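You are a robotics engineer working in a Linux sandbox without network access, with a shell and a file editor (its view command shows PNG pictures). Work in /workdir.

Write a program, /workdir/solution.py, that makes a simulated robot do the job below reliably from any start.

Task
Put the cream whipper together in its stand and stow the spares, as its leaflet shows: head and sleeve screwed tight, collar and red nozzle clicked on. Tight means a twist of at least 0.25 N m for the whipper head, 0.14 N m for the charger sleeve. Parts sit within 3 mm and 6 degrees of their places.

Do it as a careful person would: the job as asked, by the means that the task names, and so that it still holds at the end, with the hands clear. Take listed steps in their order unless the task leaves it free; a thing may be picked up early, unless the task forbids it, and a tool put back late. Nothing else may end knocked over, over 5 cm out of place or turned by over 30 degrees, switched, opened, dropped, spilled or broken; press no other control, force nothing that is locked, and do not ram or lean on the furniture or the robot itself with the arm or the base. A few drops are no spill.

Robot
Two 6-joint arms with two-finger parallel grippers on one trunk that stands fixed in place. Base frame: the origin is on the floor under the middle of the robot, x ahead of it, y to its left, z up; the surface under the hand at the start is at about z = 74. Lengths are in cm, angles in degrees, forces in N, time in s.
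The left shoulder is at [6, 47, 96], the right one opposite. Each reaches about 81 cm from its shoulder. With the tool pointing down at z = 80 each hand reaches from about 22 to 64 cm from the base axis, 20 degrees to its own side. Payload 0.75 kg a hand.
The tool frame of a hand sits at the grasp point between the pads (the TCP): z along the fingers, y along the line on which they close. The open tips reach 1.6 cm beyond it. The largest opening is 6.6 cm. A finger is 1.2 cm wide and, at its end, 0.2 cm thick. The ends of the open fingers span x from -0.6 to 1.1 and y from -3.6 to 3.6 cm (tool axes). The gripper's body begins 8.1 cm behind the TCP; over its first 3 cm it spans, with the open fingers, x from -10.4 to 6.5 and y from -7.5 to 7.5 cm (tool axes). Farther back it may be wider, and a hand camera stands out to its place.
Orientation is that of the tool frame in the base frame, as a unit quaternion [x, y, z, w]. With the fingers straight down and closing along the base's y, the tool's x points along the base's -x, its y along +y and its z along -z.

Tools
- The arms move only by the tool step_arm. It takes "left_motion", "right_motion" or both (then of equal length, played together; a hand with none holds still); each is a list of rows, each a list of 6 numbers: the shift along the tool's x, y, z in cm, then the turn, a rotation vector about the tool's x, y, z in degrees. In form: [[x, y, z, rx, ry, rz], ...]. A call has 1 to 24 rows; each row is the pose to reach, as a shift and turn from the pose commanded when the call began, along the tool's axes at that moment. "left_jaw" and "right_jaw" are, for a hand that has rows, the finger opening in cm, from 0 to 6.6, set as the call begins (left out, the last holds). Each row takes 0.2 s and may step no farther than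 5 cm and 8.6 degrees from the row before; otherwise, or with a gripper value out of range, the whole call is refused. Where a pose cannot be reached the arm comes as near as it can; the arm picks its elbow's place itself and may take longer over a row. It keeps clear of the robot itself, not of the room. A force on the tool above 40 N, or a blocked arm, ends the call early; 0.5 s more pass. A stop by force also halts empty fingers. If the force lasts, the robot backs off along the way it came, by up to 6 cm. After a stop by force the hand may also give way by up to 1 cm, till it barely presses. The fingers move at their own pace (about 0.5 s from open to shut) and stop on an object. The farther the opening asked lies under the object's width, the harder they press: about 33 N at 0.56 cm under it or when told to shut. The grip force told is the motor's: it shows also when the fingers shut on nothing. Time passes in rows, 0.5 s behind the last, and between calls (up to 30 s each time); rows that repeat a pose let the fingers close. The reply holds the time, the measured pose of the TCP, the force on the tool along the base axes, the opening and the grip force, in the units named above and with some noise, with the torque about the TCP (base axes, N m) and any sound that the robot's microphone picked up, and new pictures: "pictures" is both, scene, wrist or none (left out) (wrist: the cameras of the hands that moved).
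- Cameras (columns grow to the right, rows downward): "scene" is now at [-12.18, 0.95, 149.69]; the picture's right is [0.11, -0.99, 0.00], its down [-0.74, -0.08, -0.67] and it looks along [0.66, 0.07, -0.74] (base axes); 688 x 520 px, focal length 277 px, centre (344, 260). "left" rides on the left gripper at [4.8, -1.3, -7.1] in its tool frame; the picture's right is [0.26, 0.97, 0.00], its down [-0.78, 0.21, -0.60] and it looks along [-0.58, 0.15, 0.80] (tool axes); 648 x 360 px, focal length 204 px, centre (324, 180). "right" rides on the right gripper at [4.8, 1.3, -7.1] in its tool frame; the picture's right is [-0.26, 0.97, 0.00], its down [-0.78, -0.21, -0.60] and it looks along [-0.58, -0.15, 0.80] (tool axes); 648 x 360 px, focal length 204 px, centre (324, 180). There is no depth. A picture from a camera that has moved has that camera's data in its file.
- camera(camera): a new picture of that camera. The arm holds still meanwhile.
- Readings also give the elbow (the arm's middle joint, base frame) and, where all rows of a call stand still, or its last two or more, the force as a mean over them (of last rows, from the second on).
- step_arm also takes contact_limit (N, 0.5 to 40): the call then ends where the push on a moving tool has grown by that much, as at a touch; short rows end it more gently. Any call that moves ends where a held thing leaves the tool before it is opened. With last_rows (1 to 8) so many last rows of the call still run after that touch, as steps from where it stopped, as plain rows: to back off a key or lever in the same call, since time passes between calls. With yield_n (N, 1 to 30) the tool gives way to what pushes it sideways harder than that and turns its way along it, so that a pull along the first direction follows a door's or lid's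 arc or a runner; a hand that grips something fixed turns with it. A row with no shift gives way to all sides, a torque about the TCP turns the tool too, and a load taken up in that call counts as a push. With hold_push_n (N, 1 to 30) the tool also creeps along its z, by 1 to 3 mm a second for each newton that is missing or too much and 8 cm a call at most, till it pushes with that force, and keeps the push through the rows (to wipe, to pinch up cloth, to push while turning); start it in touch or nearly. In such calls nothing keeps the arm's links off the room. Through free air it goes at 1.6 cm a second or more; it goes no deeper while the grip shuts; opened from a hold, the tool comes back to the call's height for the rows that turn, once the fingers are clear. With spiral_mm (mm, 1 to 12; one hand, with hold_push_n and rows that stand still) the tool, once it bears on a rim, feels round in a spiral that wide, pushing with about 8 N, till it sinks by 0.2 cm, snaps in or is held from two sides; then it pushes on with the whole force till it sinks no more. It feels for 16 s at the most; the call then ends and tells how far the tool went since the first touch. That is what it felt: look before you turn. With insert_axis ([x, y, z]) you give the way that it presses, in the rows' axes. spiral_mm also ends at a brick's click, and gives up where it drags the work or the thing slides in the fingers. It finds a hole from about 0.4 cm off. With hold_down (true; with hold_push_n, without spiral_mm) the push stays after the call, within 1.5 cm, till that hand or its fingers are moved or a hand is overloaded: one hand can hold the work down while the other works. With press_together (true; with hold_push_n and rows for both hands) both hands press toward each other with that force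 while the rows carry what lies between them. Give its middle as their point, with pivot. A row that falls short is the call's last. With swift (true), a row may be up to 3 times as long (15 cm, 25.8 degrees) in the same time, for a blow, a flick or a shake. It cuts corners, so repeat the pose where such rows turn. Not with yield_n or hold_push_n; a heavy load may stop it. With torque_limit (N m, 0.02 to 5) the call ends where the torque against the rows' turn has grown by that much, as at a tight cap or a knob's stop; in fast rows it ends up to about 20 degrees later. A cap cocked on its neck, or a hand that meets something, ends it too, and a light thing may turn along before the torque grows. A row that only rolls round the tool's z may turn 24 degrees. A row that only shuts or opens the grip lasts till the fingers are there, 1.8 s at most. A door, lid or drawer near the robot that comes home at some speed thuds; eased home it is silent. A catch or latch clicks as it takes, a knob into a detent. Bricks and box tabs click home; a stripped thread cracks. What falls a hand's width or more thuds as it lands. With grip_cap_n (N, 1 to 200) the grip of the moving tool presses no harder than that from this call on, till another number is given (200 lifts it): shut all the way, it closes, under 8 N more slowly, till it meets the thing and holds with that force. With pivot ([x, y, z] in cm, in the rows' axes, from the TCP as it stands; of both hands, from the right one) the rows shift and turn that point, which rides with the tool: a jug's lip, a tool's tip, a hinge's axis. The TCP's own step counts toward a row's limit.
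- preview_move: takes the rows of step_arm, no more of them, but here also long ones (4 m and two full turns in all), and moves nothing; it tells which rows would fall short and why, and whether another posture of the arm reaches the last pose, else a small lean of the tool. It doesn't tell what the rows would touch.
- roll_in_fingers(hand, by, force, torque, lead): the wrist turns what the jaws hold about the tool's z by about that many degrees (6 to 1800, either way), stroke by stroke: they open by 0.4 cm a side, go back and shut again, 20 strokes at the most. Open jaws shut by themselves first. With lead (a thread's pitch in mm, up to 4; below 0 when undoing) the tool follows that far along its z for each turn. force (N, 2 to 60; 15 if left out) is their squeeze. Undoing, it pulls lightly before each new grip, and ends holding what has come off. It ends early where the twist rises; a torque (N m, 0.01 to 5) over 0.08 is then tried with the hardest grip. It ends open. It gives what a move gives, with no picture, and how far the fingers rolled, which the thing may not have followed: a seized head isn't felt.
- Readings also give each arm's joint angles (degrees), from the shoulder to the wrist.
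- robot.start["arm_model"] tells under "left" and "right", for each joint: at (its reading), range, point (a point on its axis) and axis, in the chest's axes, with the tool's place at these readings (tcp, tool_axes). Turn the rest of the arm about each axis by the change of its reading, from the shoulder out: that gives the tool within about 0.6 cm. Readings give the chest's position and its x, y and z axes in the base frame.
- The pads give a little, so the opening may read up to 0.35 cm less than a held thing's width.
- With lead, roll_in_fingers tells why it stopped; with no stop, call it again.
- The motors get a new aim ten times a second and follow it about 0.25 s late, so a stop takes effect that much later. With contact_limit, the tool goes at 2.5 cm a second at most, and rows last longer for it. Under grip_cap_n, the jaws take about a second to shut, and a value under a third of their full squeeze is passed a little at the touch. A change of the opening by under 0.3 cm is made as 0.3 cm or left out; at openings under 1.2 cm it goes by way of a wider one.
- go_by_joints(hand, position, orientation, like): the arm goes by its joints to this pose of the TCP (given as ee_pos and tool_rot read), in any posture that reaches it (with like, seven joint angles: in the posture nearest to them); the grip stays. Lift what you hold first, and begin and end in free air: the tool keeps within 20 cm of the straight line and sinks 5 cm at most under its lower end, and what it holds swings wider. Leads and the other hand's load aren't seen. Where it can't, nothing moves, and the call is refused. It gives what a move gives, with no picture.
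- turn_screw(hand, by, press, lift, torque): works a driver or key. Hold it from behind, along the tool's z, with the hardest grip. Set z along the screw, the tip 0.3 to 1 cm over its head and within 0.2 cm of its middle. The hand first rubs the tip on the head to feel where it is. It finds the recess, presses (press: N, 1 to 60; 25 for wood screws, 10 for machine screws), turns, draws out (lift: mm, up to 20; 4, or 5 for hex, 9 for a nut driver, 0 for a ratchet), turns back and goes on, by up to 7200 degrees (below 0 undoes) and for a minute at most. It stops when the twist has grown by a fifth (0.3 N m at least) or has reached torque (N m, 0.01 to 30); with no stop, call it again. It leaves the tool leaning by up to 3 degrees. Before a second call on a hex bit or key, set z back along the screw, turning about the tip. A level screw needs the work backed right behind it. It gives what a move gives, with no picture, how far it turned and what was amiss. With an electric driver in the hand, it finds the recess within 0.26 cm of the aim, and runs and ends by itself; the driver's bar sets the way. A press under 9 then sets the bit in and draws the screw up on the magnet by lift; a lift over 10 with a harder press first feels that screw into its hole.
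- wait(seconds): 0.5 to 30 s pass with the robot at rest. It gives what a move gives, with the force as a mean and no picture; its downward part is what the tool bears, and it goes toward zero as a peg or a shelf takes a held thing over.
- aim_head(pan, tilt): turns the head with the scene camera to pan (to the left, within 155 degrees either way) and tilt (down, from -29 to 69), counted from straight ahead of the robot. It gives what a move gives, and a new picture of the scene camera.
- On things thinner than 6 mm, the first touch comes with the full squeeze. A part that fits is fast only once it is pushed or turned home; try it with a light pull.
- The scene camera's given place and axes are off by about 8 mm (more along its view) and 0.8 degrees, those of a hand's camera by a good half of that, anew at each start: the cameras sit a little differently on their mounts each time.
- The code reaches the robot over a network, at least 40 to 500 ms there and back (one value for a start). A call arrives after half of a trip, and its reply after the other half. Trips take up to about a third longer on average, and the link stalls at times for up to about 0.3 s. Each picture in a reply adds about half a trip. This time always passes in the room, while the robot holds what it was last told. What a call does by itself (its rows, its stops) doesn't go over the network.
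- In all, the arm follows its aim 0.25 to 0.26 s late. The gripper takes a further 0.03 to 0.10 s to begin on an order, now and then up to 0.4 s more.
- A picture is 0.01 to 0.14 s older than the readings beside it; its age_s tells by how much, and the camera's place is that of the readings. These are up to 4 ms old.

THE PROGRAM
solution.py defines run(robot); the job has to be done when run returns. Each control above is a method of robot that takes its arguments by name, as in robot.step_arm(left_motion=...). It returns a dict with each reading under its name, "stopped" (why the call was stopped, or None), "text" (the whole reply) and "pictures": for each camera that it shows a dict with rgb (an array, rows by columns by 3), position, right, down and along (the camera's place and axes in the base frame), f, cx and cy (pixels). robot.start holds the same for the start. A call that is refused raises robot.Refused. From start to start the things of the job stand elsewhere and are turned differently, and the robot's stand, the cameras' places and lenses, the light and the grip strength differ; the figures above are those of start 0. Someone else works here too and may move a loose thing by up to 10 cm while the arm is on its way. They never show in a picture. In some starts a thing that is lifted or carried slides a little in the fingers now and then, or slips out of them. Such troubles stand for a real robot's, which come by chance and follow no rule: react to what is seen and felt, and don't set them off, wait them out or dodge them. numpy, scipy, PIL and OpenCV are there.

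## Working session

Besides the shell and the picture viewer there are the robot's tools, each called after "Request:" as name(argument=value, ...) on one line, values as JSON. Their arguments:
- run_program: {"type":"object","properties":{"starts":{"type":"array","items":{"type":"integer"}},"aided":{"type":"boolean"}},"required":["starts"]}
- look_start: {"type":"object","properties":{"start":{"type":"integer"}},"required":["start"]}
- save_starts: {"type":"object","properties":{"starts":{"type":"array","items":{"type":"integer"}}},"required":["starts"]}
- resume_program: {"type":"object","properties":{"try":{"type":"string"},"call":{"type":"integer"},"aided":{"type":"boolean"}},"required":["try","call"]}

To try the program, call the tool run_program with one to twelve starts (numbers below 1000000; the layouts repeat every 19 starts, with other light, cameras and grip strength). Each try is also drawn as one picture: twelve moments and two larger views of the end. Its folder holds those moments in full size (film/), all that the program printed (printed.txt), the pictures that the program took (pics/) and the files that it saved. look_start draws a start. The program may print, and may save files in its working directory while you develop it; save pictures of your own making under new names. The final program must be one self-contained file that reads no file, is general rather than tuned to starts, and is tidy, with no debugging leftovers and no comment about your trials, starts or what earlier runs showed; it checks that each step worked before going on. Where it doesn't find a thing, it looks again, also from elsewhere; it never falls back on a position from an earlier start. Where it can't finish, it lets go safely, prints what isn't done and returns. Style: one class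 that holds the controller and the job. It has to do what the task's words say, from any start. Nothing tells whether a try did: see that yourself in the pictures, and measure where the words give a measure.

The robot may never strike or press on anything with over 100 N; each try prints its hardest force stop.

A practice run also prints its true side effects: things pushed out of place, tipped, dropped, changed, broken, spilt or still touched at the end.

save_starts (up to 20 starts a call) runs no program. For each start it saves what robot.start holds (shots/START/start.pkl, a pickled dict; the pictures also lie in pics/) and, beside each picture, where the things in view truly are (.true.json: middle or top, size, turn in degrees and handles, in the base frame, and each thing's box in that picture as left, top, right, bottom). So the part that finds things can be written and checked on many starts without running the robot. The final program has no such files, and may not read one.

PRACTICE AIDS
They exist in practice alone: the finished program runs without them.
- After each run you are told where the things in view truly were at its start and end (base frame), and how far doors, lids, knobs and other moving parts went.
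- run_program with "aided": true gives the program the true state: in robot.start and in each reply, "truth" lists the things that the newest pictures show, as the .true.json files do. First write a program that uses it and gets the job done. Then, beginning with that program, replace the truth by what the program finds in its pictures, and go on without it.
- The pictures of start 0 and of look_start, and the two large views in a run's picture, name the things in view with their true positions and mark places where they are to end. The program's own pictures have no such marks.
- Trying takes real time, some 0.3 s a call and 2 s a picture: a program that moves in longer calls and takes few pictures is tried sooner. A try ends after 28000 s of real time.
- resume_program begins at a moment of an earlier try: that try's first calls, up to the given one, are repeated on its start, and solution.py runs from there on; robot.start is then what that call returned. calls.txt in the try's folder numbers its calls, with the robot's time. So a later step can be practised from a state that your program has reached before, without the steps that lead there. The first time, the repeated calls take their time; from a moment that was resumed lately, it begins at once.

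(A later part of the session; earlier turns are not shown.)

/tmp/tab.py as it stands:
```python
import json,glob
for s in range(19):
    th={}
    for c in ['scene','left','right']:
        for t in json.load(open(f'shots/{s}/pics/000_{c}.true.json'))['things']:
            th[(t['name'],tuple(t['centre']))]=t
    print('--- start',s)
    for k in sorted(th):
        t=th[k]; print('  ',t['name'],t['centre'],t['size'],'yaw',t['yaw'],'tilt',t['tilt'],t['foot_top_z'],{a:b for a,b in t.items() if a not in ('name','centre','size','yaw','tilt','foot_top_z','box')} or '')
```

View /tmp/lay.png

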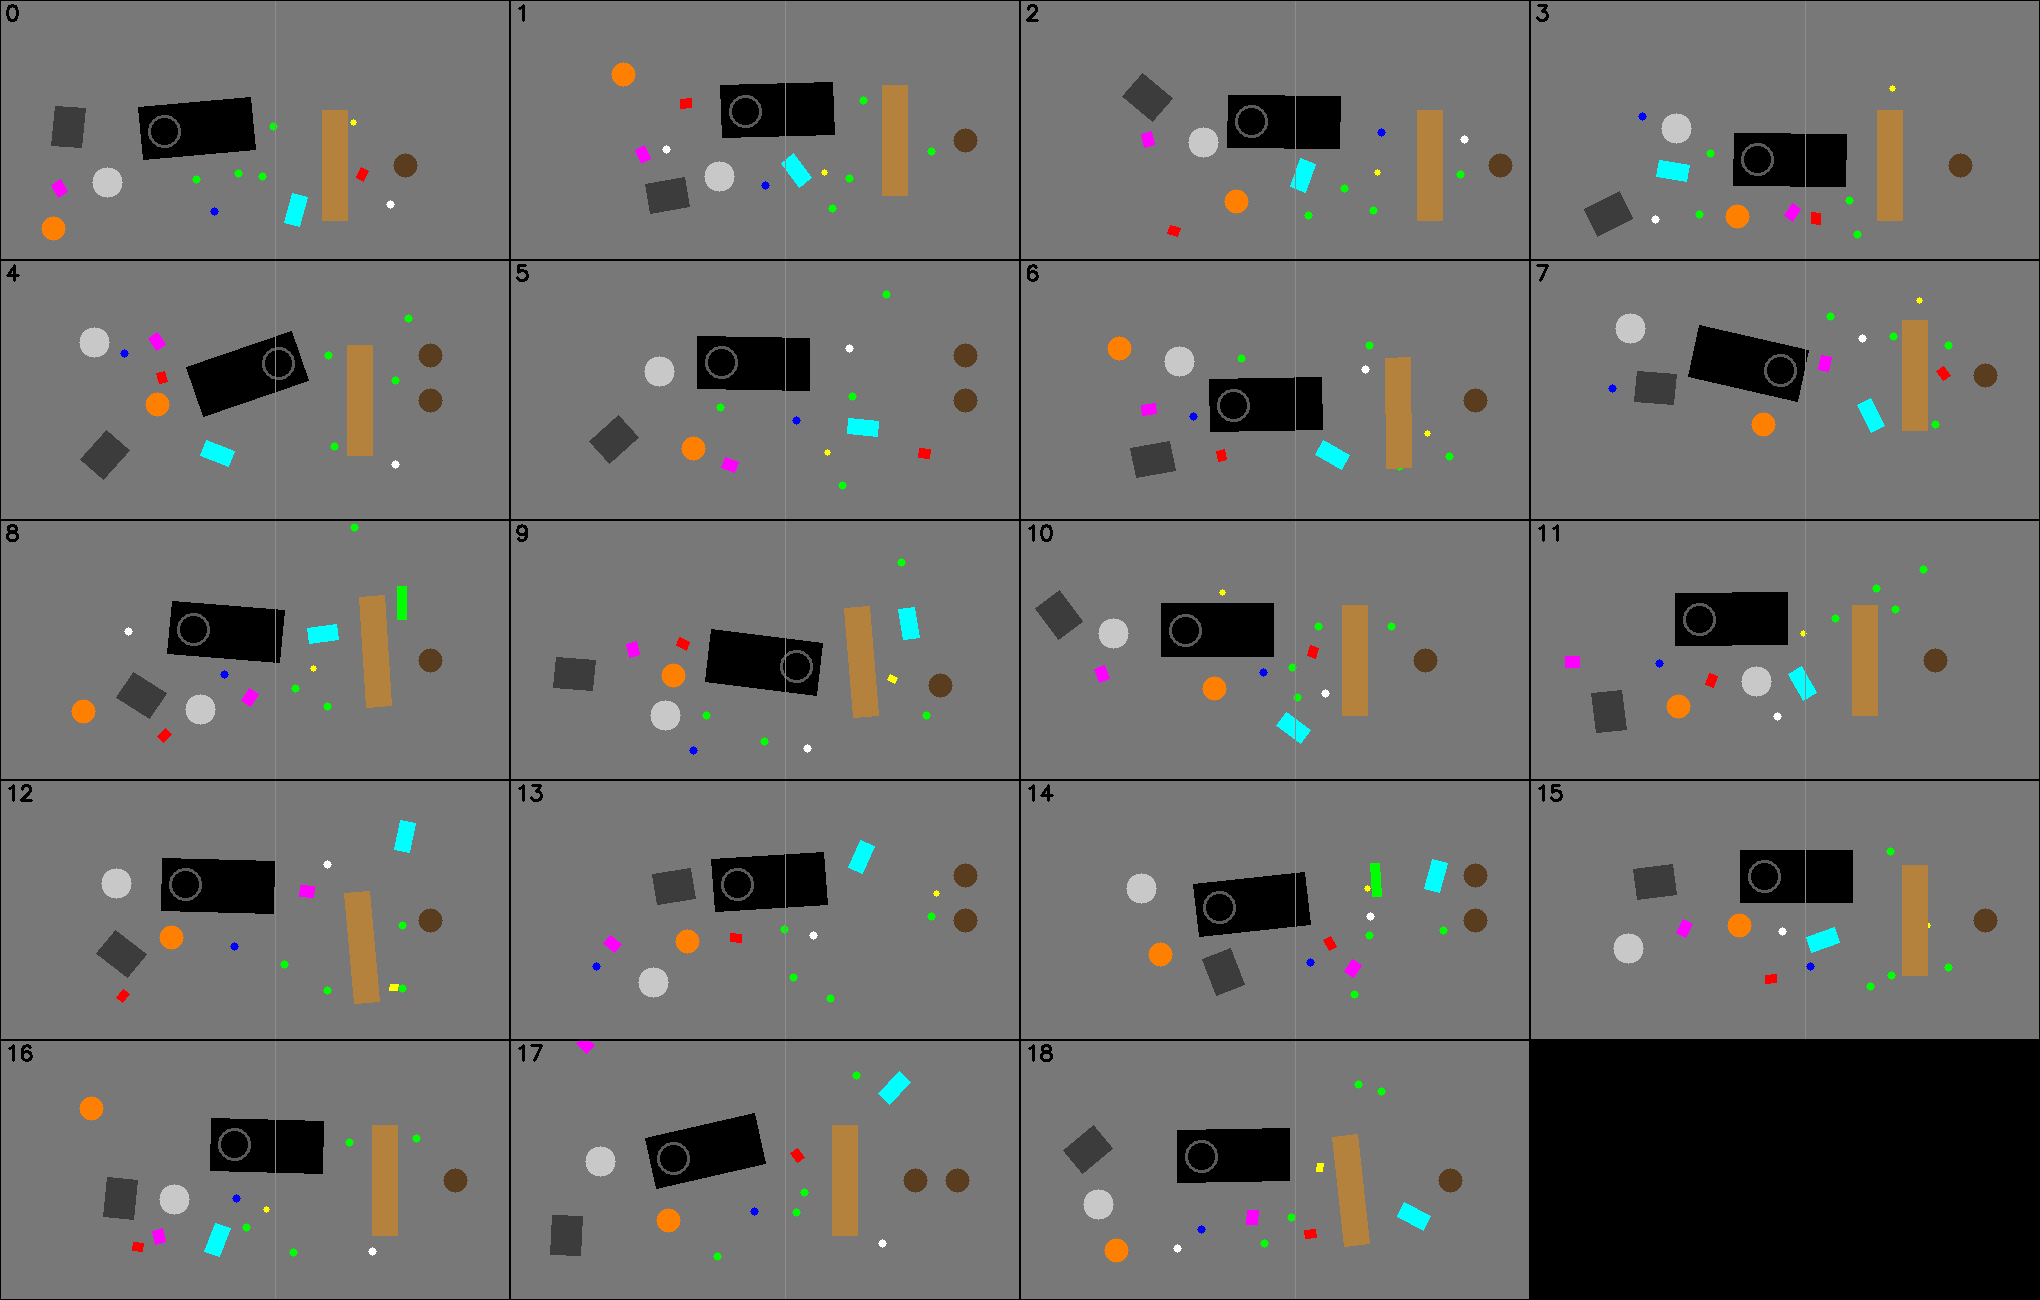

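```bash
cd /workdir; python3 /tmp/tab.py | awk '/start/{s=$3} s==8||s==9||s==12||s==13||s==14||s==15||s==17||s==18' | grep -E "start|charger|pin|collar" | cut -c1-110; python3 - <<'E'
import cv2,numpy as np,pickle
T=[]
for s in [5,6,8,9,12,13,14,15,17]:
    p=pickle.load(open(f'/workdir/shots/{s}/start.pkl','rb'))['pictures']['scene']
    im=p['rgb'][100:380,130:600,::-1].copy(); im=cv2.resize(im,None,fx=1.4,fy=1.4,interpolation=cv2.INTER_CUBIC); cv2.putText(im,str(s),(5,25),0,1,(0,255,0),2); T.append(im)
cv2.imwrite('/tmp/a.png',np.vstack([np.hstack(T[i:i+3]) for i in (0,3,6)]))
E
```

```text
--- start 8
   charger block [45.7, -20.1, 76.0] [5.0, 22.0, 4.0] yaw -86.0 tilt 0 [74.0, 78.0] 
   charger sleeve [49.2, -9.6, 75.5] [3.1, 3.1, 6.0] yaw 98.0 tilt 90 [74.0, 77.1] 
   cream charger [34.8, -10.5, 77.2] [1.8, 1.8, 6.5] yaw -114.0 tilt 0 [74.0, 80.5] 
   cream charger [38.3, -4.0, 77.2] [1.8, 1.8, 6.5] yaw 34.0 tilt 0 [74.0, 80.5] 
   cream charger [55.4, -25.3, 74.9] [1.8, 1.8, 6.5] yaw 180.0 tilt 90 [73.8, 76.0] 
   cream charger [70.6, -15.9, 77.2] [1.8, 1.8, 6.5] yaw 74.0 tilt 0 [74.0, 80.5] 
   valve collar [36.5, 5.0, 75.0] [2.1, 2.1, 2.8] yaw -33.0 tilt 90 [74.0, 76.1] 
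   valve pin [42.3, -7.6, 74.8] [1.2, 1.2, 1.7] yaw -98.0 tilt 0 [74.0, 75.7] 
--- start 9
   charger block [43.6, -15.3, 76.0] [5.0, 22.0, 4.0] yaw -85.0 tilt 0 [74.0, 78.0] 
   charger sleeve [51.3, -24.8, 75.5] [3.1, 3.1, 6.0] yaw -171.0 tilt 90 [74.0, 77.1] 
   cream charger [27.7, 4.2, 77.2] [1.8, 1.8, 6.5] yaw 114.0 tilt 0 [74.0, 80.5] 
   cream charger [32.9, 15.7, 77.2] [1.8, 1.8, 6.5] yaw 147.0 tilt 0 [74.0, 80.5] 
   cream charger [33.0, -28.3, 77.2] [1.8, 1.8, 6.5] yaw -100.0 tilt 0 [74.0, 80.5] 
   cream charger [63.5, -23.3, 77.2] [1.8, 1.8, 6.5] yaw 24.0 tilt 0 [74.0, 80.5] 
   valve collar [46.1, 30.4, 75.0] [2.1, 2.1, 2.8] yaw 15.0 tilt 90 [74.0, 76.1] 
   valve pin [40.2, -21.5, 74.8] [1.2, 1.2, 1.7] yaw -117.0 tilt 180 [74.0, 75.7] 
--- start 12
   charger block [38.5, -17.4, 76.0] [5.0, 22.0, 4.0] yaw -85.0 tilt 0 [74.0, 78.0] 
   charger sleeve [60.7, -26.0, 75.5] [3.1, 3.1, 6.0] yaw 169.0 tilt 90 [74.0, 77.1] 
   cream charger [29.9, -10.5, 77.2] [1.8, 1.8, 6.5] yaw -149.0 tilt 0 [74.0, 80.5] 
   cream charger [30.3, -25.4, 77.2] [1.8, 1.8, 6.5] yaw 54.0 tilt 0 [74.0, 80.5] 
   cream charger [35.1, -1.8, 77.2] [1.8, 1.8, 6.5] yaw 101.0 tilt 0 [74.0, 80.5] 
   cream charger [43.0, -25.5, 77.2] [1.8, 1.8, 6.5] yaw -68.0 tilt 0 [74.0, 80.5] 
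   valve collar [49.7, -6.4, 75.0] [2.1, 2.1, 2.8] yaw -93.0 tilt 90 [74.0, 76.1] 
   valve pin [30.5, -23.8, 74.8] [1.2, 1.2, 1.7] yaw -95.0 tilt 180 [74.0, 75.7] 
--- start 13
   charger sleeve [56.6, -15.3, 75.5] [3.1, 3.1, 6.0] yaw -23.0 tilt 90 [74.0, 77.1] 
   cream charger [28.3, -9.1, 77.2] [1.8, 1.8, 6.5] yaw 119.0 tilt 0 [74.0, 80.5] 
   cream charger [32.5, -1.7, 77.2] [1.8, 1.8, 6.5] yaw -114.0 tilt 0 [74.0, 80.5] 
   cream charger [42.1, 0.1, 77.2] [1.8, 1.8, 6.5] yaw -70.0 tilt 0 [74.0, 80.5] 
   cream charger [44.8, -29.3, 77.2] [1.8, 1.8, 6.5] yaw 36.0 tilt 0 [74.0, 80.5] 
   valve collar [39.2, 34.5, 75.0] [2.1, 2.1, 2.8] yaw -128.0 tilt 90 [74.0, 76.1] 
   valve pin [49.2, -30.2, 74.8] [1.2, 1.2, 1.7] yaw -54.0 tilt 0 [74.0, 75.7] 
--- start 14
   charger sleeve [52.8, -28.2, 75.5] [3.1, 3.1, 6.0] yaw 163.0 tilt 90 [74.0, 77.1] 
   cream charger [29.1, -11.8, 77.2] [1.8, 1.8, 6.5] yaw -39.0 tilt 0 [74.0, 80.5] 
   cream charger [41.0, -14.8, 77.2] [1.8, 1.8, 6.5] yaw 25.0 tilt 0 [74.0, 80.5] 
   cream charger [41.9, -29.7, 77.2] [1.8, 1.8, 6.5] yaw -88.0 tilt 0 [74.0, 80.5] 
   cream charger [52.0, -16.2, 74.9] [1.8, 1.8, 6.5] yaw 2.0 tilt 90 [73.7, 76.1] 
   valve collar [34.3, -11.6, 75.0] [2.1, 2.1, 2.8] yaw 144.0 tilt 90 [74.0, 76.1] 
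   valve pin [50.3, -14.5, 74.8] [1.2, 1.2, 1.7] yaw 168.0 tilt 0 [74.0, 75.7] 
--- start 15
   charger block [44.0, -22.0, 76.0] [5.0, 22.0, 4.0] yaw -90.0 tilt 0 [74.0, 78.0] 
   charger sleeve [40.0, -3.6, 75.5] [3.1, 3.1, 6.0] yaw -71.0 tilt 90 [74.0, 77.1] 
   cream charger [30.8, -13.1, 77.2] [1.8, 1.8, 6.5] yaw 168.0 tilt 0 [74.0, 80.5] 
   cream charger [32.9, -17.2, 77.2] [1.8, 1.8, 6.5] yaw 38.0 tilt 0 [74.0, 80.5] 
   cream charger [34.6, -28.6, 77.2] [1.8, 1.8, 6.5] yaw -87.0 tilt 0 [74.0, 80.5] 
   cream charger [57.8, -17.0, 77.2] [1.8, 1.8, 6.5] yaw -49.0 tilt 0 [74.0, 80.5] 
   valve collar [42.3, 24.1, 75.0] [2.1, 2.1, 2.8] yaw 152.0 tilt 90 [74.0, 76.1] 
   valve pin [42.9, -24.4, 75.8] [1.2, 1.2, 1.7] yaw -76.0 tilt 0 [75.0, 76.7] 
--- start 17
   charger block [44.0, -12.0, 76.0] [5.0, 22.0, 4.0] yaw -90.0 tilt 0 [74.0, 78.0] 
   charger sleeve [62.4, -21.9, 75.5] [3.1, 3.1, 6.0] yaw -45.0 tilt 90 [74.0, 77.1] 
   cream charger [28.8, 13.5, 77.2] [1.8, 1.8, 6.5] yaw 173.0 tilt 0 [74.0, 80.5] 
   cream charger [37.6, -2.2, 77.2] [1.8, 1.8, 6.5] yaw -168.0 tilt 0 [74.0, 80.5] 
   cream charger [41.5, -3.8, 77.2] [1.8, 1.8, 6.5] yaw -113.0 tilt 0 [74.0, 80.5] 
   cream charger [65.0, -14.3, 77.2] [1.8, 1.8, 6.5] yaw 92.0 tilt 0 [74.0, 80.5] 
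   valve collar [71.1, 39.9, 75.0] [2.1, 2.1, 2.8] yaw 44.0 tilt 90 [74.0, 76.1] 
--- start 18
   charger block [41.9, -11.2, 76.0] [5.0, 22.0, 4.0] yaw -84.0 tilt 0 [74.0, 78.0] 
   charger sleeve [36.7, -23.8, 75.5] [3.1, 3.1, 6.0] yaw 61.0 tilt 90 [74.0, 77.1] 
   cream charger [31.4, 6.1, 77.2] [1.8, 1.8, 6.5] yaw -160.0 tilt 0 [74.0, 80.5] 
   cream charger [36.6, 0.8, 77.2] [1.8, 1.8, 6.5] yaw 157.0 tilt 0 [74.0, 80.5] 
   cream charger [61.8, -17.2, 77.2] [1.8, 1.8, 6.5] yaw 42.0 tilt 0 [74.0, 80.5] 
   cream charger [63.1, -12.7, 77.2] [1.8, 1.8, 6.5] yaw 174.0 tilt 0 [74.0, 80.5] 
   valve collar [36.5, 8.5, 75.0] [2.1, 2.1, 2.8] yaw -3.0 tilt 90 [74.0, 76.1] 
   valve pin [46.5, -5.0, 74.8] [1.2, 1.2, 1.7] yaw -1.0 tilt 180 [74.0, 75.7] 
```

View /tmp/a.png

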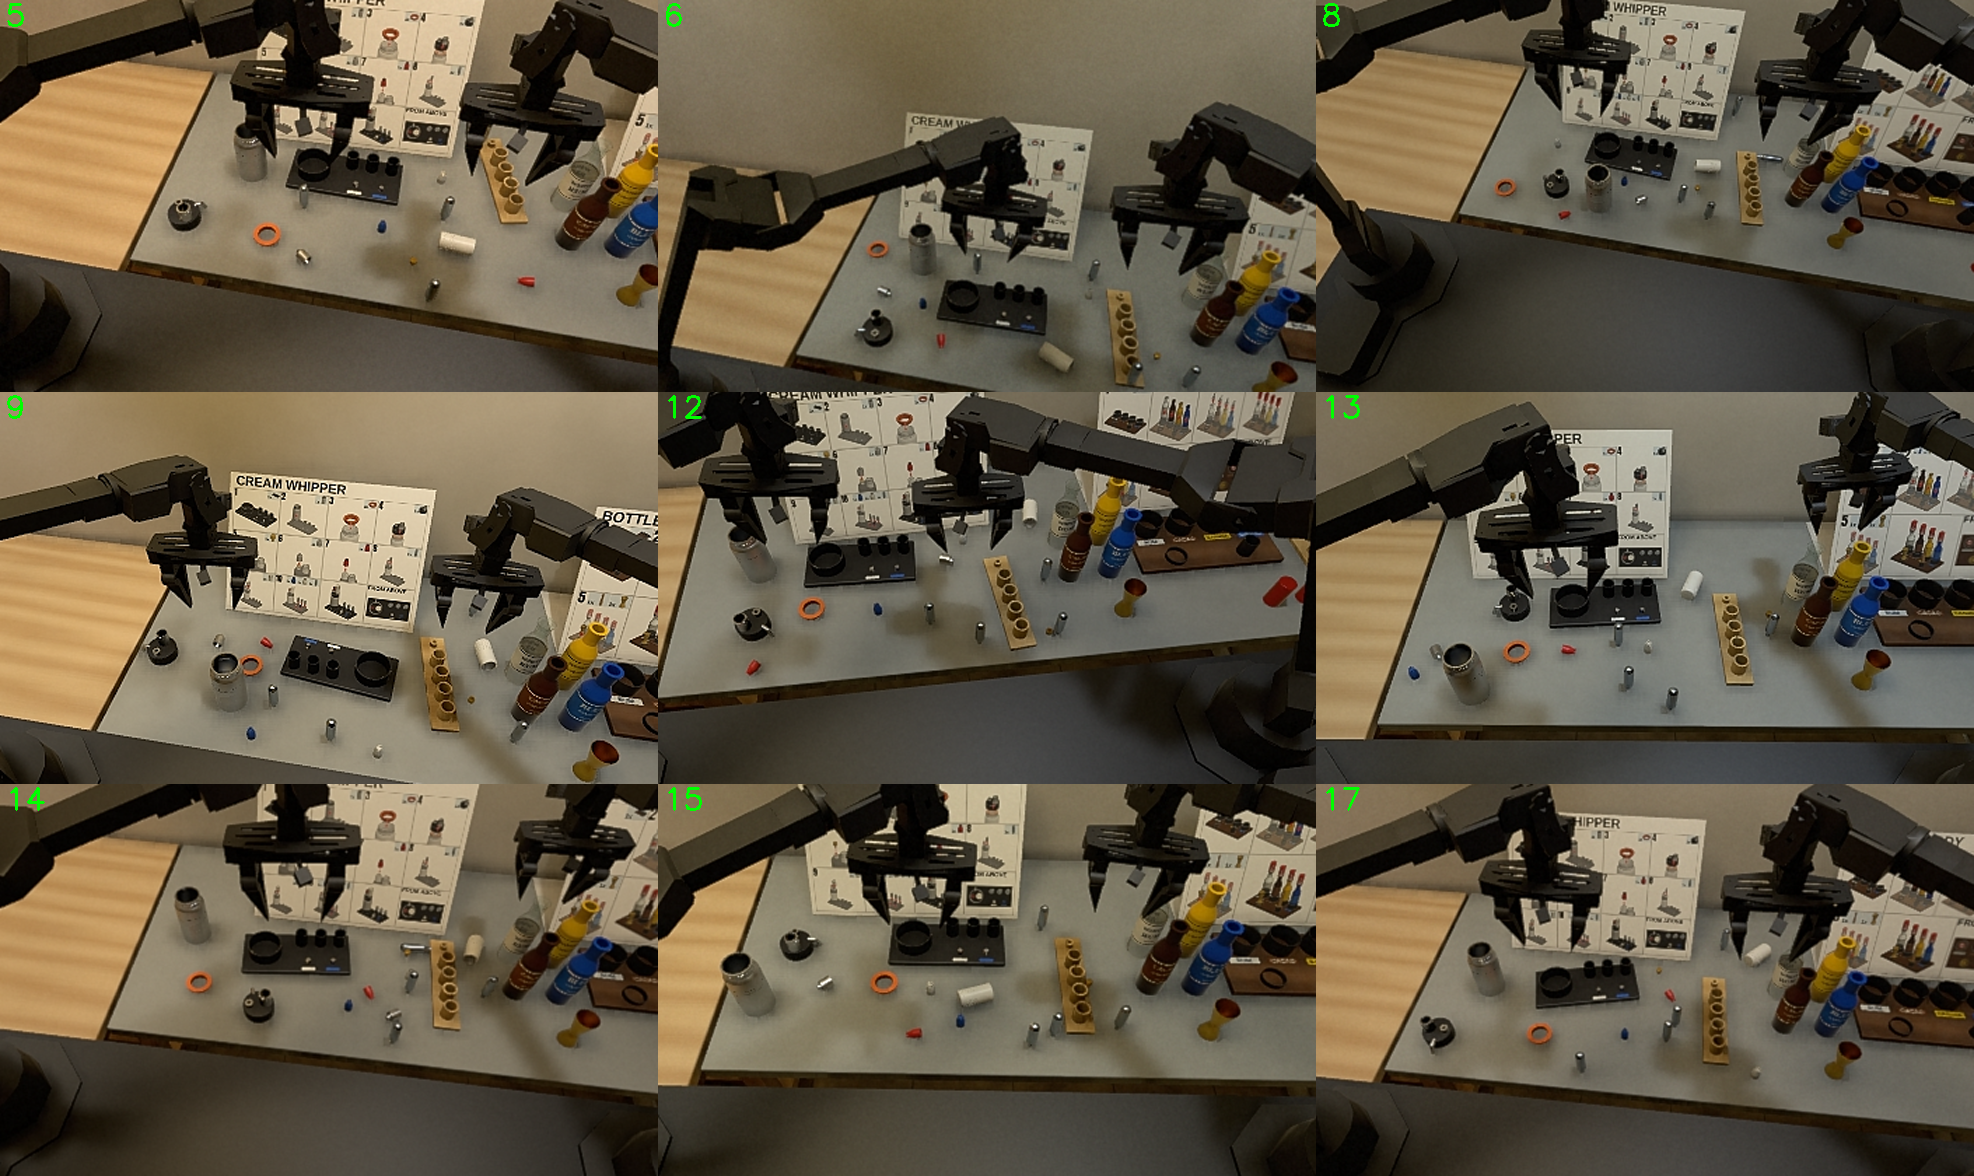

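```bash
cd /workdir; cat > dev/util.py <<'E'
import numpy as np,cv2,pickle,json
def ray(p,u,v):
    d=np.array(p['along'])+np.array(p['right'])*(u-p['cx'])/p['f']+np.array(p['down'])*(v-p['cy'])/p['f']; return d/np.linalg.norm(d)
def onz(p,u,v,z=74):
    d=ray(p,u,v);o=np.array(p['position']);return o+d*(z-o[2])/d[2]
def proj(p,X):
    X=np.asarray(X,float)-p['position'];z=X@np.array(p['along']);return np.stack([p['cx']+p['f']*(X@np.array(p['right']))/z,p['cy']+p['f']*(X@np.array(p['down']))/z],-1)
def start(s): return pickle.load(open(f'/workdir/shots/{s}/start.pkl','rb'))
E
python3 - <<'E'
import sys;sys.path.insert(0,'dev')
from util import *
s=start(1)
p=s['pictures']
cv2.imwrite('/tmp/a.png',np.vstack([cv2.resize(p['scene']['rgb'][100:320,200:524,::-1],None,fx=4,fy=4,interpolation=cv2.INTER_CUBIC),np.hstack([p['left']['rgb'],p['right']['rgb']])[...,::-1]]))
E
```

```text
(no output)
```

View /tmp/a.png

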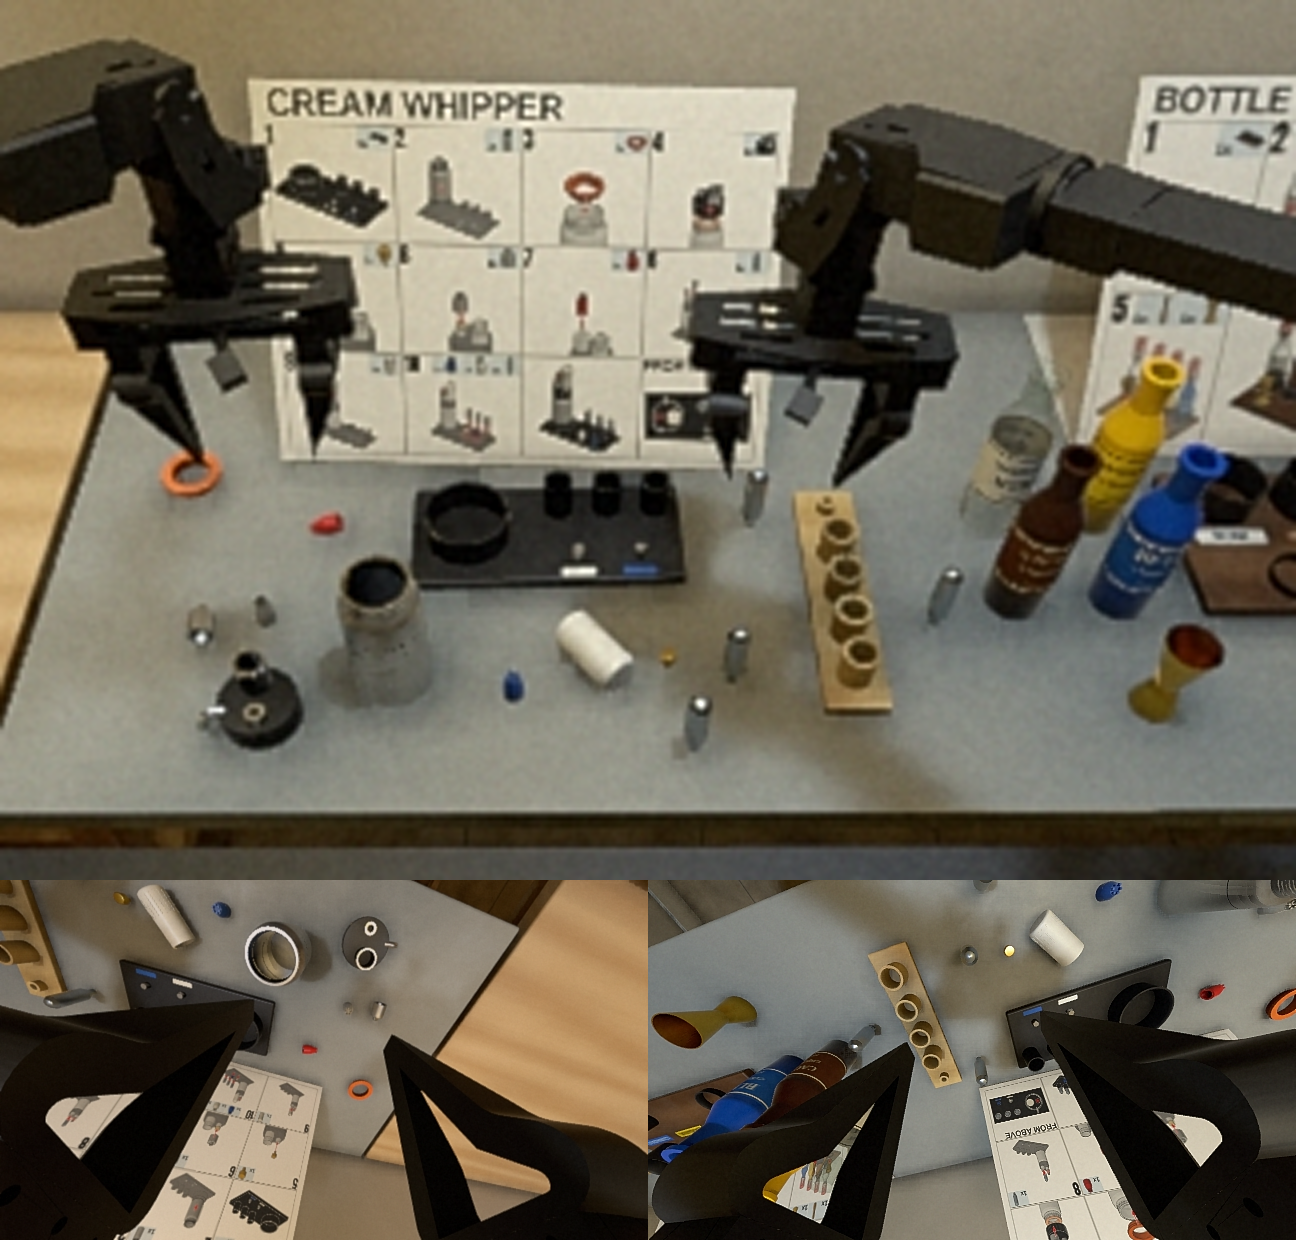

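```bash
cd /workdir; python3 - <<'E'
import sys;sys.path.insert(0,'dev')
from util import *
p=start(1)['pictures']['scene']
a=onz(p,270,215);b=onz(p,391,217);print(a,b,np.linalg.norm(a-b))
for z in range(95,112,2):
    c=onz(p,262,119.5,z);d=onz(p,399,122,z);print(z,c,d,np.linalg.norm(c-d))
E
```

```text
[59.92633745 26.01391877 74.        ] [ 58.85723355 -16.73055781  74.        ] 42.7578444438268
95 [84.92863374 28.04722447 95.        ] [ 83.22386673 -19.03911149  95.        ] 47.11718651202439
97 [81.29140778 27.0030569  97.        ] [ 79.65006216 -18.33155526  97.        ] 45.36431498999967
99 [77.65418183 25.95888932 99.        ] [ 76.0762576  -17.62399903  99.        ] 43.61144346797496
101 [ 74.01695587  24.91472174 101.        ] [ 72.50245303 -16.91644279 101.        ] 41.85857194595024
103 [ 70.37972991  23.87055416 103.        ] [ 68.92864847 -16.20888656 103.        ] 40.10570042392551
105 [ 66.74250395  22.82638659 105.        ] [ 65.3548439  -15.50133033 105.        ] 38.3528289019008
107 [ 63.105278    21.78221901 107.        ] [ 61.78103934 -14.7937741  107.        ] 36.59995737987608
109 [ 59.46805204  20.73805143 109.        ] [ 58.20723477 -14.08621787 109.        ] 34.84708585785137
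111 [ 55.83082608  19.69388386 111.        ] [ 54.6334302  -13.37866164 111.        ] 33.09421433582665
```

```bash
cd /workdir; cat > dev/base0.py <<'E'
import numpy as np, pickle, time, os
from scipy.spatial.transform import Rotation as Rot
DOWN=np.diag([-1.,1,-1])
def rv(v): return Rot.from_rotvec(v,degrees=True).as_matrix()
class B:
    def __init__(s,robot):
        s.r=robot; s.last=robot.start; s.log=[('start',{},robot.start)]
        s.cmd={h:(s.pos(h),s.rot(h)) for h in('left','right')}
        if robot.start['t']==0:
            s.cmd={h:(s.pos(h),DOWN.copy()) for h in('left','right')}
    def pos(s,h): return np.array(s.last[h+'_ee_pos'])
    def rot(s,h): return Rot.from_quat(s.last[h+'_tool_rot']).as_matrix()
    def call(s,name,**k):
        r=getattr(s.r,name)(**k)
        if 'left_ee_pos' in r: s.last=r
        s.log.append((name,dict(k,cmd=dict(s.cmd)),r)); return r
    def go(s,h,p=None,R=None,step=3,astep=7,hold=0,**k):
        p0,R0=s.cmd[h]
        p=p0 if p is None else np.array(p,float); R=R0 if R is None else R
        d=R0.T@(p-p0); w=Rot.from_matrix(R0.T@R).as_rotvec(degrees=True)
        n=max(1,int(np.ceil(max(np.linalg.norm(d)/step,np.linalg.norm(w)/astep))))
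        if n+hold>24:
            s.go(h,p0+R0@d/2,R0@rv(w/2),step,astep,**{a:b for a,b in k.items() if a!='pictures'}); return s.go(h,p,R,step,astep,hold,**k)
        rows=[list(map(float,np.r_[d,w]*min(1,(i+1)/n))) for i in range(n+hold)]
        if 'jaw' in k: k[h+'_jaw']=k.pop('jaw')
        s.cmd[h]=(p,R)
        r=s.call('step_arm',**{h+'_motion':rows},**k)
        if r['stopped']: print('STOP',r['stopped'])
        return r
    def save(s): pickle.dump(s.log,open('log.pkl','wb'))
E
cat dev/base0.py - > solution.py <<'E'
def run(robot):
    b=B(robot); print(os.getcwd(), os.listdir('.'), os.cpu_count())
    n=np.array([-.866,0,.5]); up=np.array([.5,0,.866])
    R=rv([0,-38,0])@DOWN
    t0=time.time()
    b.go('right',[30,-25,100])
    first=True
    for h,ys in (('left',(19,8.5)),('right',(0.5,-10))):
        for k,v in enumerate((22,14,6)):
            for y in (ys if k%2==0 else ys[::-1]):
                p=np.array([59.5,y,74])+up*v+n*(5.5 if v>7 else 7)
                if first: b.go(h,p+n*8,R); first=False
                r=b.go(h,p,R,pictures='wrist')
                print(np.round(p,2),b.pos(h),time.time()-t0)
        print(r['text']); print(r.keys())
        b.go(h,p+n*8+[0,0,10]); b.go(h,[30,25 if h=='left' else -25,100],DOWN); first=True
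    b.save()
E
```

```text
(no output)
```

Request:
run_program(starts=[1], aided=true)

```text
start 1: the program ran to its end; ended at 38 s after 19 calls; force stops 0; side effects: none; picture: runs/003_start1/film.png
truly, at the start (base frame, cm): whipper stand middle [50.0, 1.5, 76.3], turned -88.0 degrees; whipper flask middle [36.7, 13.1, 79.7], turned -156.0 degrees; neck seal middle [57.1, 32.2, 74.5], turned 169.0 degrees; valve pin middle [37.5, -7.9, 74.8], turned -145.0 degrees; white nozzle middle [42.1, 23.7, 75.1], turned -76.0 degrees; blue nozzle middle [35.0, 3.9, 75.1], turned 137.0 degrees; cream charger middle [36.3, -12.8, 77.2], turned -53.0 degrees; cream charger middle [52.0, -15.6, 77.2], turned 58.0 degrees; cream charger middle [41.7, -29.3, 77.2], turned 159.0 degrees; cream charger middle [30.3, -9.4, 77.2], turned 18.0 degrees; whipper head middle [32.9, 23.5, 76.6], turned 10.0 degrees; valve collar middle [41.1, 28.4, 75.0], turned 26.0 degrees; red nozzle middle [51.3, 19.8, 74.8], turned 93.0 degrees; charger sleeve middle [37.9, -2.3, 75.5], turned 39.0 degrees; charger block middle [44.0, -22.0, 76.0], turned -90.0 degrees; cacao liqueur bottle middle [44.0, -36.0, 82.0], turned -90.0 degrees
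truly, at the end (base frame, cm): whipper stand middle [50.0, 1.5, 76.3], turned -88.0 degrees; whipper flask middle [36.7, 13.1, 79.7], turned -156.0 degrees; neck seal middle [57.1, 32.2, 74.5], turned 169.0 degrees; white nozzle middle [42.1, 23.7, 75.1], turned -76.0 degrees; blue nozzle middle [35.0, 3.9, 75.1], turned 137.0 degrees; cream charger middle [36.3, -12.8, 77.2], turned -53.0 degrees; cream charger middle [52.0, -15.6, 77.2], turned 58.0 degrees; cream charger middle [41.7, -29.3, 77.2], turned 159.0 degrees; cream charger middle [30.3, -9.4, 77.2], turned 18.0 degrees; whipper head middle [32.9, 23.5, 76.6], turned 10.0 degrees; valve collar middle [41.1, 28.4, 75.0], turned 26.0 degrees; red nozzle middle [51.3, 19.8, 74.8], turned 93.0 degrees; charger sleeve middle [37.9, -2.3, 75.5], turned 39.0 degrees; brass jigger middle [34.0, -44.5, 77.7], turned -90.0 degrees; cacao liqueur bottle middle [44.0, -36.0, 82.0], turned -90.0 degrees; blue curacao bottle middle [44.0, -44.5, 82.0], turned -90.0 degrees
69]
right_ee_pos: [30.05, -24.65, 100.21]
right_tool_rot: [-0.003, 1.0, -0.007, -0.007]
right_force: [4.6, 6.1, 1.1]
right_ft_torque: [0.07, -0.07, -0.09]
right_opening: 6.6
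right_grasp_force: 0.1
right_joint angles: [42.9, -4.0, 0.0, 105.9, 0.0, 79.3, 42.5]
right_elbow: [8.8, -44.4, 126.28]
left joints allow a turn about the tool's z of: [240.0, -100.0]
chest position: [-0.0, -0.01, 96.01]
chest axes: [[1.0, 0.0, 0.0], [0.0, 1.0, 0.0], [0.0, 0.0, 1.0]]
head pan, tilt: [-0.2, 54.6]
dict_keys(['stopped', 'text', 't', 'left_ee_pos', 'left_tool_rot', 'left_force', 'left_ft_torque', 'left_opening', 'left_grasp_force', 'left_joint angles', 'left_elbow', 'right_ee_pos', 'right_tool_rot', 'right_force', 'right_ft_torque', 'right_opening', 'right_grasp_force', 'right_joint angles', 'right_elbow', "left joints allow a turn about the tool's z of", 'chest position', 'chest axes', 'head pan, tilt', 'truth', 'pictures'])
[65.74  0.5  95.8 ] [53.47 -4.26 98.79] 14.842116832733154
[ 65.74 -10.    95.8 ] [ 53.7  -14.99  97.79] 16.15691828727722
[ 61.74 -10.    88.87] [ 49.19 -15.3   92.07] 17.2853741645813
[61.74  0.5  88.87] [48.81 -4.99 92.5 ] 18.80558943748474
[56.44  0.5  82.7 ] [42.79 -4.87 86.21] 20.052629232406616
[ 56.44 -10.    82.7 ] [ 42.71 -14.97  86.8 ] 21.35088276863098
t: 33.1
left_ee_pos: [29.99, 29.72, 100.11]
left_tool_rot: [0.003, 1.0, 0.004, -0.009]
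left_force: [2.8, -2.9, 0.4]
left_ft_torque: [0.02, -0.08, 0.08]
left_opening: 6.6
left_grasp_force: 0.1
left_joint angles: [35.6, -10.0, 0.0, 112.5, 0.2, 78.6, 35.3]
left_elbow: [6.5, 46.59, 126.61]
right_ee_pos: [42.71, -14.97, 86.8]
right_tool_rot: [-0.001, 0.967, -0.008, 0.253]
right_force: [4.8, 7.5, -3.4]
right_ft_torque: [0.01, 0.08, -0.19]
right_opening: 6.6
right_grasp_force: 0.1
right_joint angles: [50.2, 23.3, 0.0, 101.1, -35.0, 42.1, 73.6]
right_elbow: [17.11, -33.69, 121.19]
right joints allow a turn about the tool's z of: [100.0, -250.0]
chest position: [-0.0, -0.01, 96.01]
chest axes: [[1.0, 0.0, 0.0], [0.0, 1.0, 0.0], [0.0, 0.0, 1.0]]
head pan, tilt: [-0.2, 54.6]
dict_keys(['stopped', 'text', 't', 'left_ee_pos', 'left_tool_rot', 'left_force', 'left_ft_torque', 'left_opening', 'left_grasp_force', 'left_joint angles', 'left_elbow', 'right_ee_pos', 'right_tool_rot', 'right_force', 'right_ft_torque', 'right_opening', 'right_grasp_force', 'right_joint angles', 'right_elbow', "right joints allow a turn about the tool's z of", 'chest position', 'chest axes', 'head pan, tilt', 'truth', 'pictures'])
```

```bash
cd /workdir; ls runs/003_start1 runs/003_start1/pics; head -12 runs/003_start1/printed.txt; cat runs/003_start1/calls.txt | cut -c1-200; python3 - <<'E'
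import pickle
L=pickle.load(open('/workdir/runs/003_start1/log.pkl','rb'))
for n,k,r in L[1:14]:
    print(n,[(h,k['cmd'][h][0].round(1),r[h+'_ee_pos']) for h in ('left','right') if h+'_motion' in k],r['stopped'],[l for l in r['text'].split('\n') if l.split(':')[0] not in L[0][2]])
print(L[3][2]['truth'])
E
```

```text
runs/003_start1:
calls.txt
film
film.png
log.pkl
pics
printed.txt
solution.py

runs/003_start1/pics:
000_left.json
000_left.png
000_right.json
000_right.png
000_scene.json
000_scene.png
003_left.json
003_left.png
005_left.json
005_left.png
006_left.json
006_left.png
007_left.json
007_left.png
009_left.json
009_left.png
010_left.json
010_left.png
016_right.json
016_right.png
017_right.json
017_right.png
018_right.json
018_right.png
019_right.json
019_right.png
021_right.json
021_right.png
022_right.json
022_right.png
/workdir/runs/003_start1 ['.link', 'solution.py', 'printed.txt', 'pics'] 2
[65.74 19.   95.8 ] [65.23 18.94 95.17] 3.394777297973633
[65.74  8.5  95.8 ] [65.65 13.25 95.16] 4.573995351791382
[61.74  8.5  88.87] [61.65 13.58 86.75] 5.905541181564331
[61.74 19.   88.87] [61.53 23.76 87.11] 7.102370977401733
[56.44 19.   82.7 ] [56.17 24.15 81.33] 8.20599889755249
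[56.44  8.5  82.7 ] [56.04 13.81 82.3 ] 9.492879152297974
t: 14.6
left_ee_pos: [56.04, 13.81, 82.3]
left_tool_rot: [0.001, 0.949, 0.006, 0.315]
left_force: [-7.5, 6.8, 2.1]
left_ft_torque: [-0.05, -0.08, 0.02]
1 1.7 s step_arm
2 4.2 s step_arm
3 5.7 s step_arm
4 7.4 s step_arm
5 9.3 s step_arm
6 11.2 s step_arm
7 12.8 s step_arm
8 14.6 s step_arm
9 16.9 s step_arm
10 19.8 s step_arm
11 22.9 s step_arm
12 24.0 s step_arm
13 25.9 s step_arm
14 27.6 s step_arm
15 29.6 s step_arm
16 31.3 s step_arm
17 33.1 s step_arm
18 35.4 s step_arm
19 38.2 s step_arm
step_arm [('right', array([ 30., -25., 100.]), [30.11, -24.59, 100.24])] None ["right joints allow a turn about the tool's z of: [130.0, -210.0]"]
step_arm [('left', array([58.8, 19. , 99.8]), [58.21, 18.89, 99.35])] None ["left joints allow a turn about the tool's z of: [220.0, -130.0]"]
step_arm [('left', array([65.7, 19. , 95.8]), [65.23, 18.94, 95.17])] None ["left joints allow a turn about the tool's z of: [210.0, -130.0]"]
step_arm [('left', array([65.7,  8.5, 95.8]), [65.65, 13.25, 95.16])] None ['left hand out of reach, approached as far as the arm can: row 3 (row 3: the arm is stretched; short by 2.3 cm and 0.0 degrees)', "left joints allow a turn about the tool's z of: [210.0, -140.0]"]
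step_arm [('left', array([61.7,  8.5, 88.9]), [61.65, 13.58, 86.75])] None ["left joints allow a turn about the tool's z of: [220.0, -120.0]"]
step_arm [('left', array([61.7, 19. , 88.9]), [61.53, 23.76, 87.11])] None ["left joints allow a turn about the tool's z of: [220.0, -120.0]"]
step_arm [('left', array([56.4, 19. , 82.7]), [56.17, 24.15, 81.33])] None ["left joints allow a turn about the tool's z of: [240.0, -100.0]"]
step_arm [('left', array([56.4,  8.5, 82.7]), [56.04, 13.81, 82.3])] None ["left joints allow a turn about the tool's z of: [240.0, -100.0]"]
step_arm [('left', array([49.5,  8.5, 96.7]), [49.77, 13.48, 95.58])] None ["left joints allow a turn about the tool's z of: [230.0, -110.0]"]
step_arm [('left', array([ 30.,  25., 100.]), [30.02, 29.7, 100.11])] None ["left joints allow a turn about the tool's z of: [210.0, -140.0]"]
step_arm [('right', array([58.8,  0.5, 99.8]), [53.28, -4.36, 99.76])] None ['right hand out of reach, approached as far as the arm can: row 11 (row 11: the arm is stretched; short by 1.5 cm and 1.0 degrees)', "right joints allow a turn about the tool's z of: [130.0, -220.0]"]
step_arm [('right', array([65.7,  0.5, 95.8]), [53.47, -4.26, 98.79])] None ['right hand out of reach, approached as far as the arm can: row 1 (row 1: the arm is stretched; short by 1.8 cm and 0.0 degrees)', "right joints allow a turn about the tool's z of: [130.0, -220.0]"]
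step_arm [('right', array([ 65.7, -10. ,  95.8]), [53.7, -14.99, 97.79])] None ["right joints allow a turn about the tool's z of: [130.0, -220.0]"]
[{'name': 'whipper stand', 'centre': [50.0, 1.5, 76.3], 'size': [22.4, 10.4, 4.6], 'yaw': -88.0, 'tilt': 0, 'foot_top_z': [74.0, 78.6]}, {'name': 'whipper flask', 'centre': [36.7, 13.1, 79.7], 'size': [6.0, 6.0, 11.5], 'yaw': -156.0, 'tilt': 0, 'foot_top_z': [74.0, 85.5]}, {'name': 'neck seal', 'centre': [57.1, 32.2, 74.5], 'size': [5.0, 5.0, 1.1], 'yaw': 169.0, 'tilt': 0, 'foot_top_z': [74.0, 75.1]}, {'name': 'valve pin', 'centre': [37.5, -7.9, 74.8], 'size': [1.2, 1.2, 1.7], 'yaw': -145.0, 'tilt': 0, 'foot_top_z': [74.0, 75.7]}, {'name': 'white nozzle', 'centre': [42.1, 23.7, 75.1], 'size': [1.7, 1.7, 2.2], 'yaw': -76.0, 'tilt': 0, 'foot_top_z': [74.0, 76.2]}, {'name': 'blue nozzle', 'centre': [35.0, 3.9, 75.1], 'size': [1.7, 1.7, 2.2], 'yaw': 137.0, 'tilt': 0, 'foot_top_z': [74.0, 76.2]}, {'name': 'cream charger', 'centre': [36.3, -12.8, 77.2], 'size': [1.8, 1.8, 6.5], 'yaw': -53.0, 'tilt': 0, 'foot_top_z': [74.0, 80.5]}, {'name': 'cream charger', 'centre': [52.0, -15.6, 77.2], 'size': [1.8, 1.8, 6.5], 'yaw': 58.0, 'tilt': 0, 'foot_top_z': [74.0, 80.5]}, {'name': 'cream charger', 'centre': [41.7, -29.3, 77.2], 'size': [1.8, 1.8, 6.5], 'yaw': 159.0, 'tilt': 0, 'foot_top_z': [74.0, 80.5]}, {'name': 'cream charger', 'centre': [30.3, -9.4, 77.2], 'size': [1.8, 1.8, 6.5], 'yaw': 18.0, 'tilt': 0, 'foot_top_z': [74.0, 80.5]}, {'name': 'whipper head', 'centre': [32.9, 23.5, 76.6], 'size': [6.0, 7.8, 5.2], 'yaw': 10.0, 'tilt': 0, 'foot_top_z': [74.0, 79.2]}, {'name': 'valve collar', 'centre': [41.1, 28.4, 75.0], 'size': [2.1, 2.1, 2.8], 'yaw': 26.0, 'tilt': 90, 'foot_top_z': [74.0, 76.1]}, {'name': 'red nozzle', 'centre': [51.3, 19.8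, 74.8], 'size': [1.7, 1.7, 2.2], 'yaw': 93.0, 'tilt': 105, 'foot_top_z': [73.7, 75.9]}, {'name': 'charger sleeve', 'centre': [37.9, -2.3, 75.5], 'size': [3.1, 3.1, 6.0], 'yaw': 39.0, 'tilt': 90, 'foot_top_z': [74.0, 77.1]}, {'name': 'whipper leaflet', 'centre': [68.1, 3.5, 87.3], 'size': [42.0, 19.3, 26.5], 'yaw': -92.0, 'tilt': 0, 'foot_top_z': [74.0, 100.5]}, {'name': 'cacao liqueur bottle', 'centre': [44.0, -36.0, 82.0], 'size': [4.8, 4.8, 16.0], 'yaw': -90.0, 'tilt': 0, 'foot_top_z': [74.0, 90.0]}]
```

```bash
cd /workdir; cat > dev/mont.py <<'E'
import sys,cv2,numpy as np
# mont.py out cols scale rot files...
out,cols,sc,rot=sys.argv[1],int(sys.argv[2]),float(sys.argv[3]),int(sys.argv[4])
T=[]
for f in sys.argv[5:]:
    crop=None
    if ':' in f: f,c=f.split(':'); crop=list(map(int,c.split(',')))
    im=cv2.imread(f)
    if crop: im=im[crop[1]:crop[3],crop[0]:crop[2]]
    if rot: im=im[::-1,::-1]
    im=cv2.resize(im,None,fx=sc,fy=sc,interpolation=cv2.INTER_CUBIC)
    cv2.putText(im,f.split('/')[-1][:-4],(3,14),0,.5,(0,255,0),1);T.append(im)
H=max(t.shape[0] for t in T);W=max(t.shape[1] for t in T)
T=[cv2.copyMakeBorder(t,0,H-t.shape[0],0,W-t.shape[1],0) for t in T]
while len(T)%cols: T.append(T[0]*0)
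cv2.imwrite(out,np.vstack([np.hstack(T[i:i+cols]) for i in range(0,len(T),cols)]))
E
cd runs/003_start1/pics; python3 /workdir/dev/mont.py /tmp/a.png 2 1.5 1 003_left.png 005_left.png 007_left.png 006_left.png 009_left.png 010_left.png
```

```text
(no output)
```

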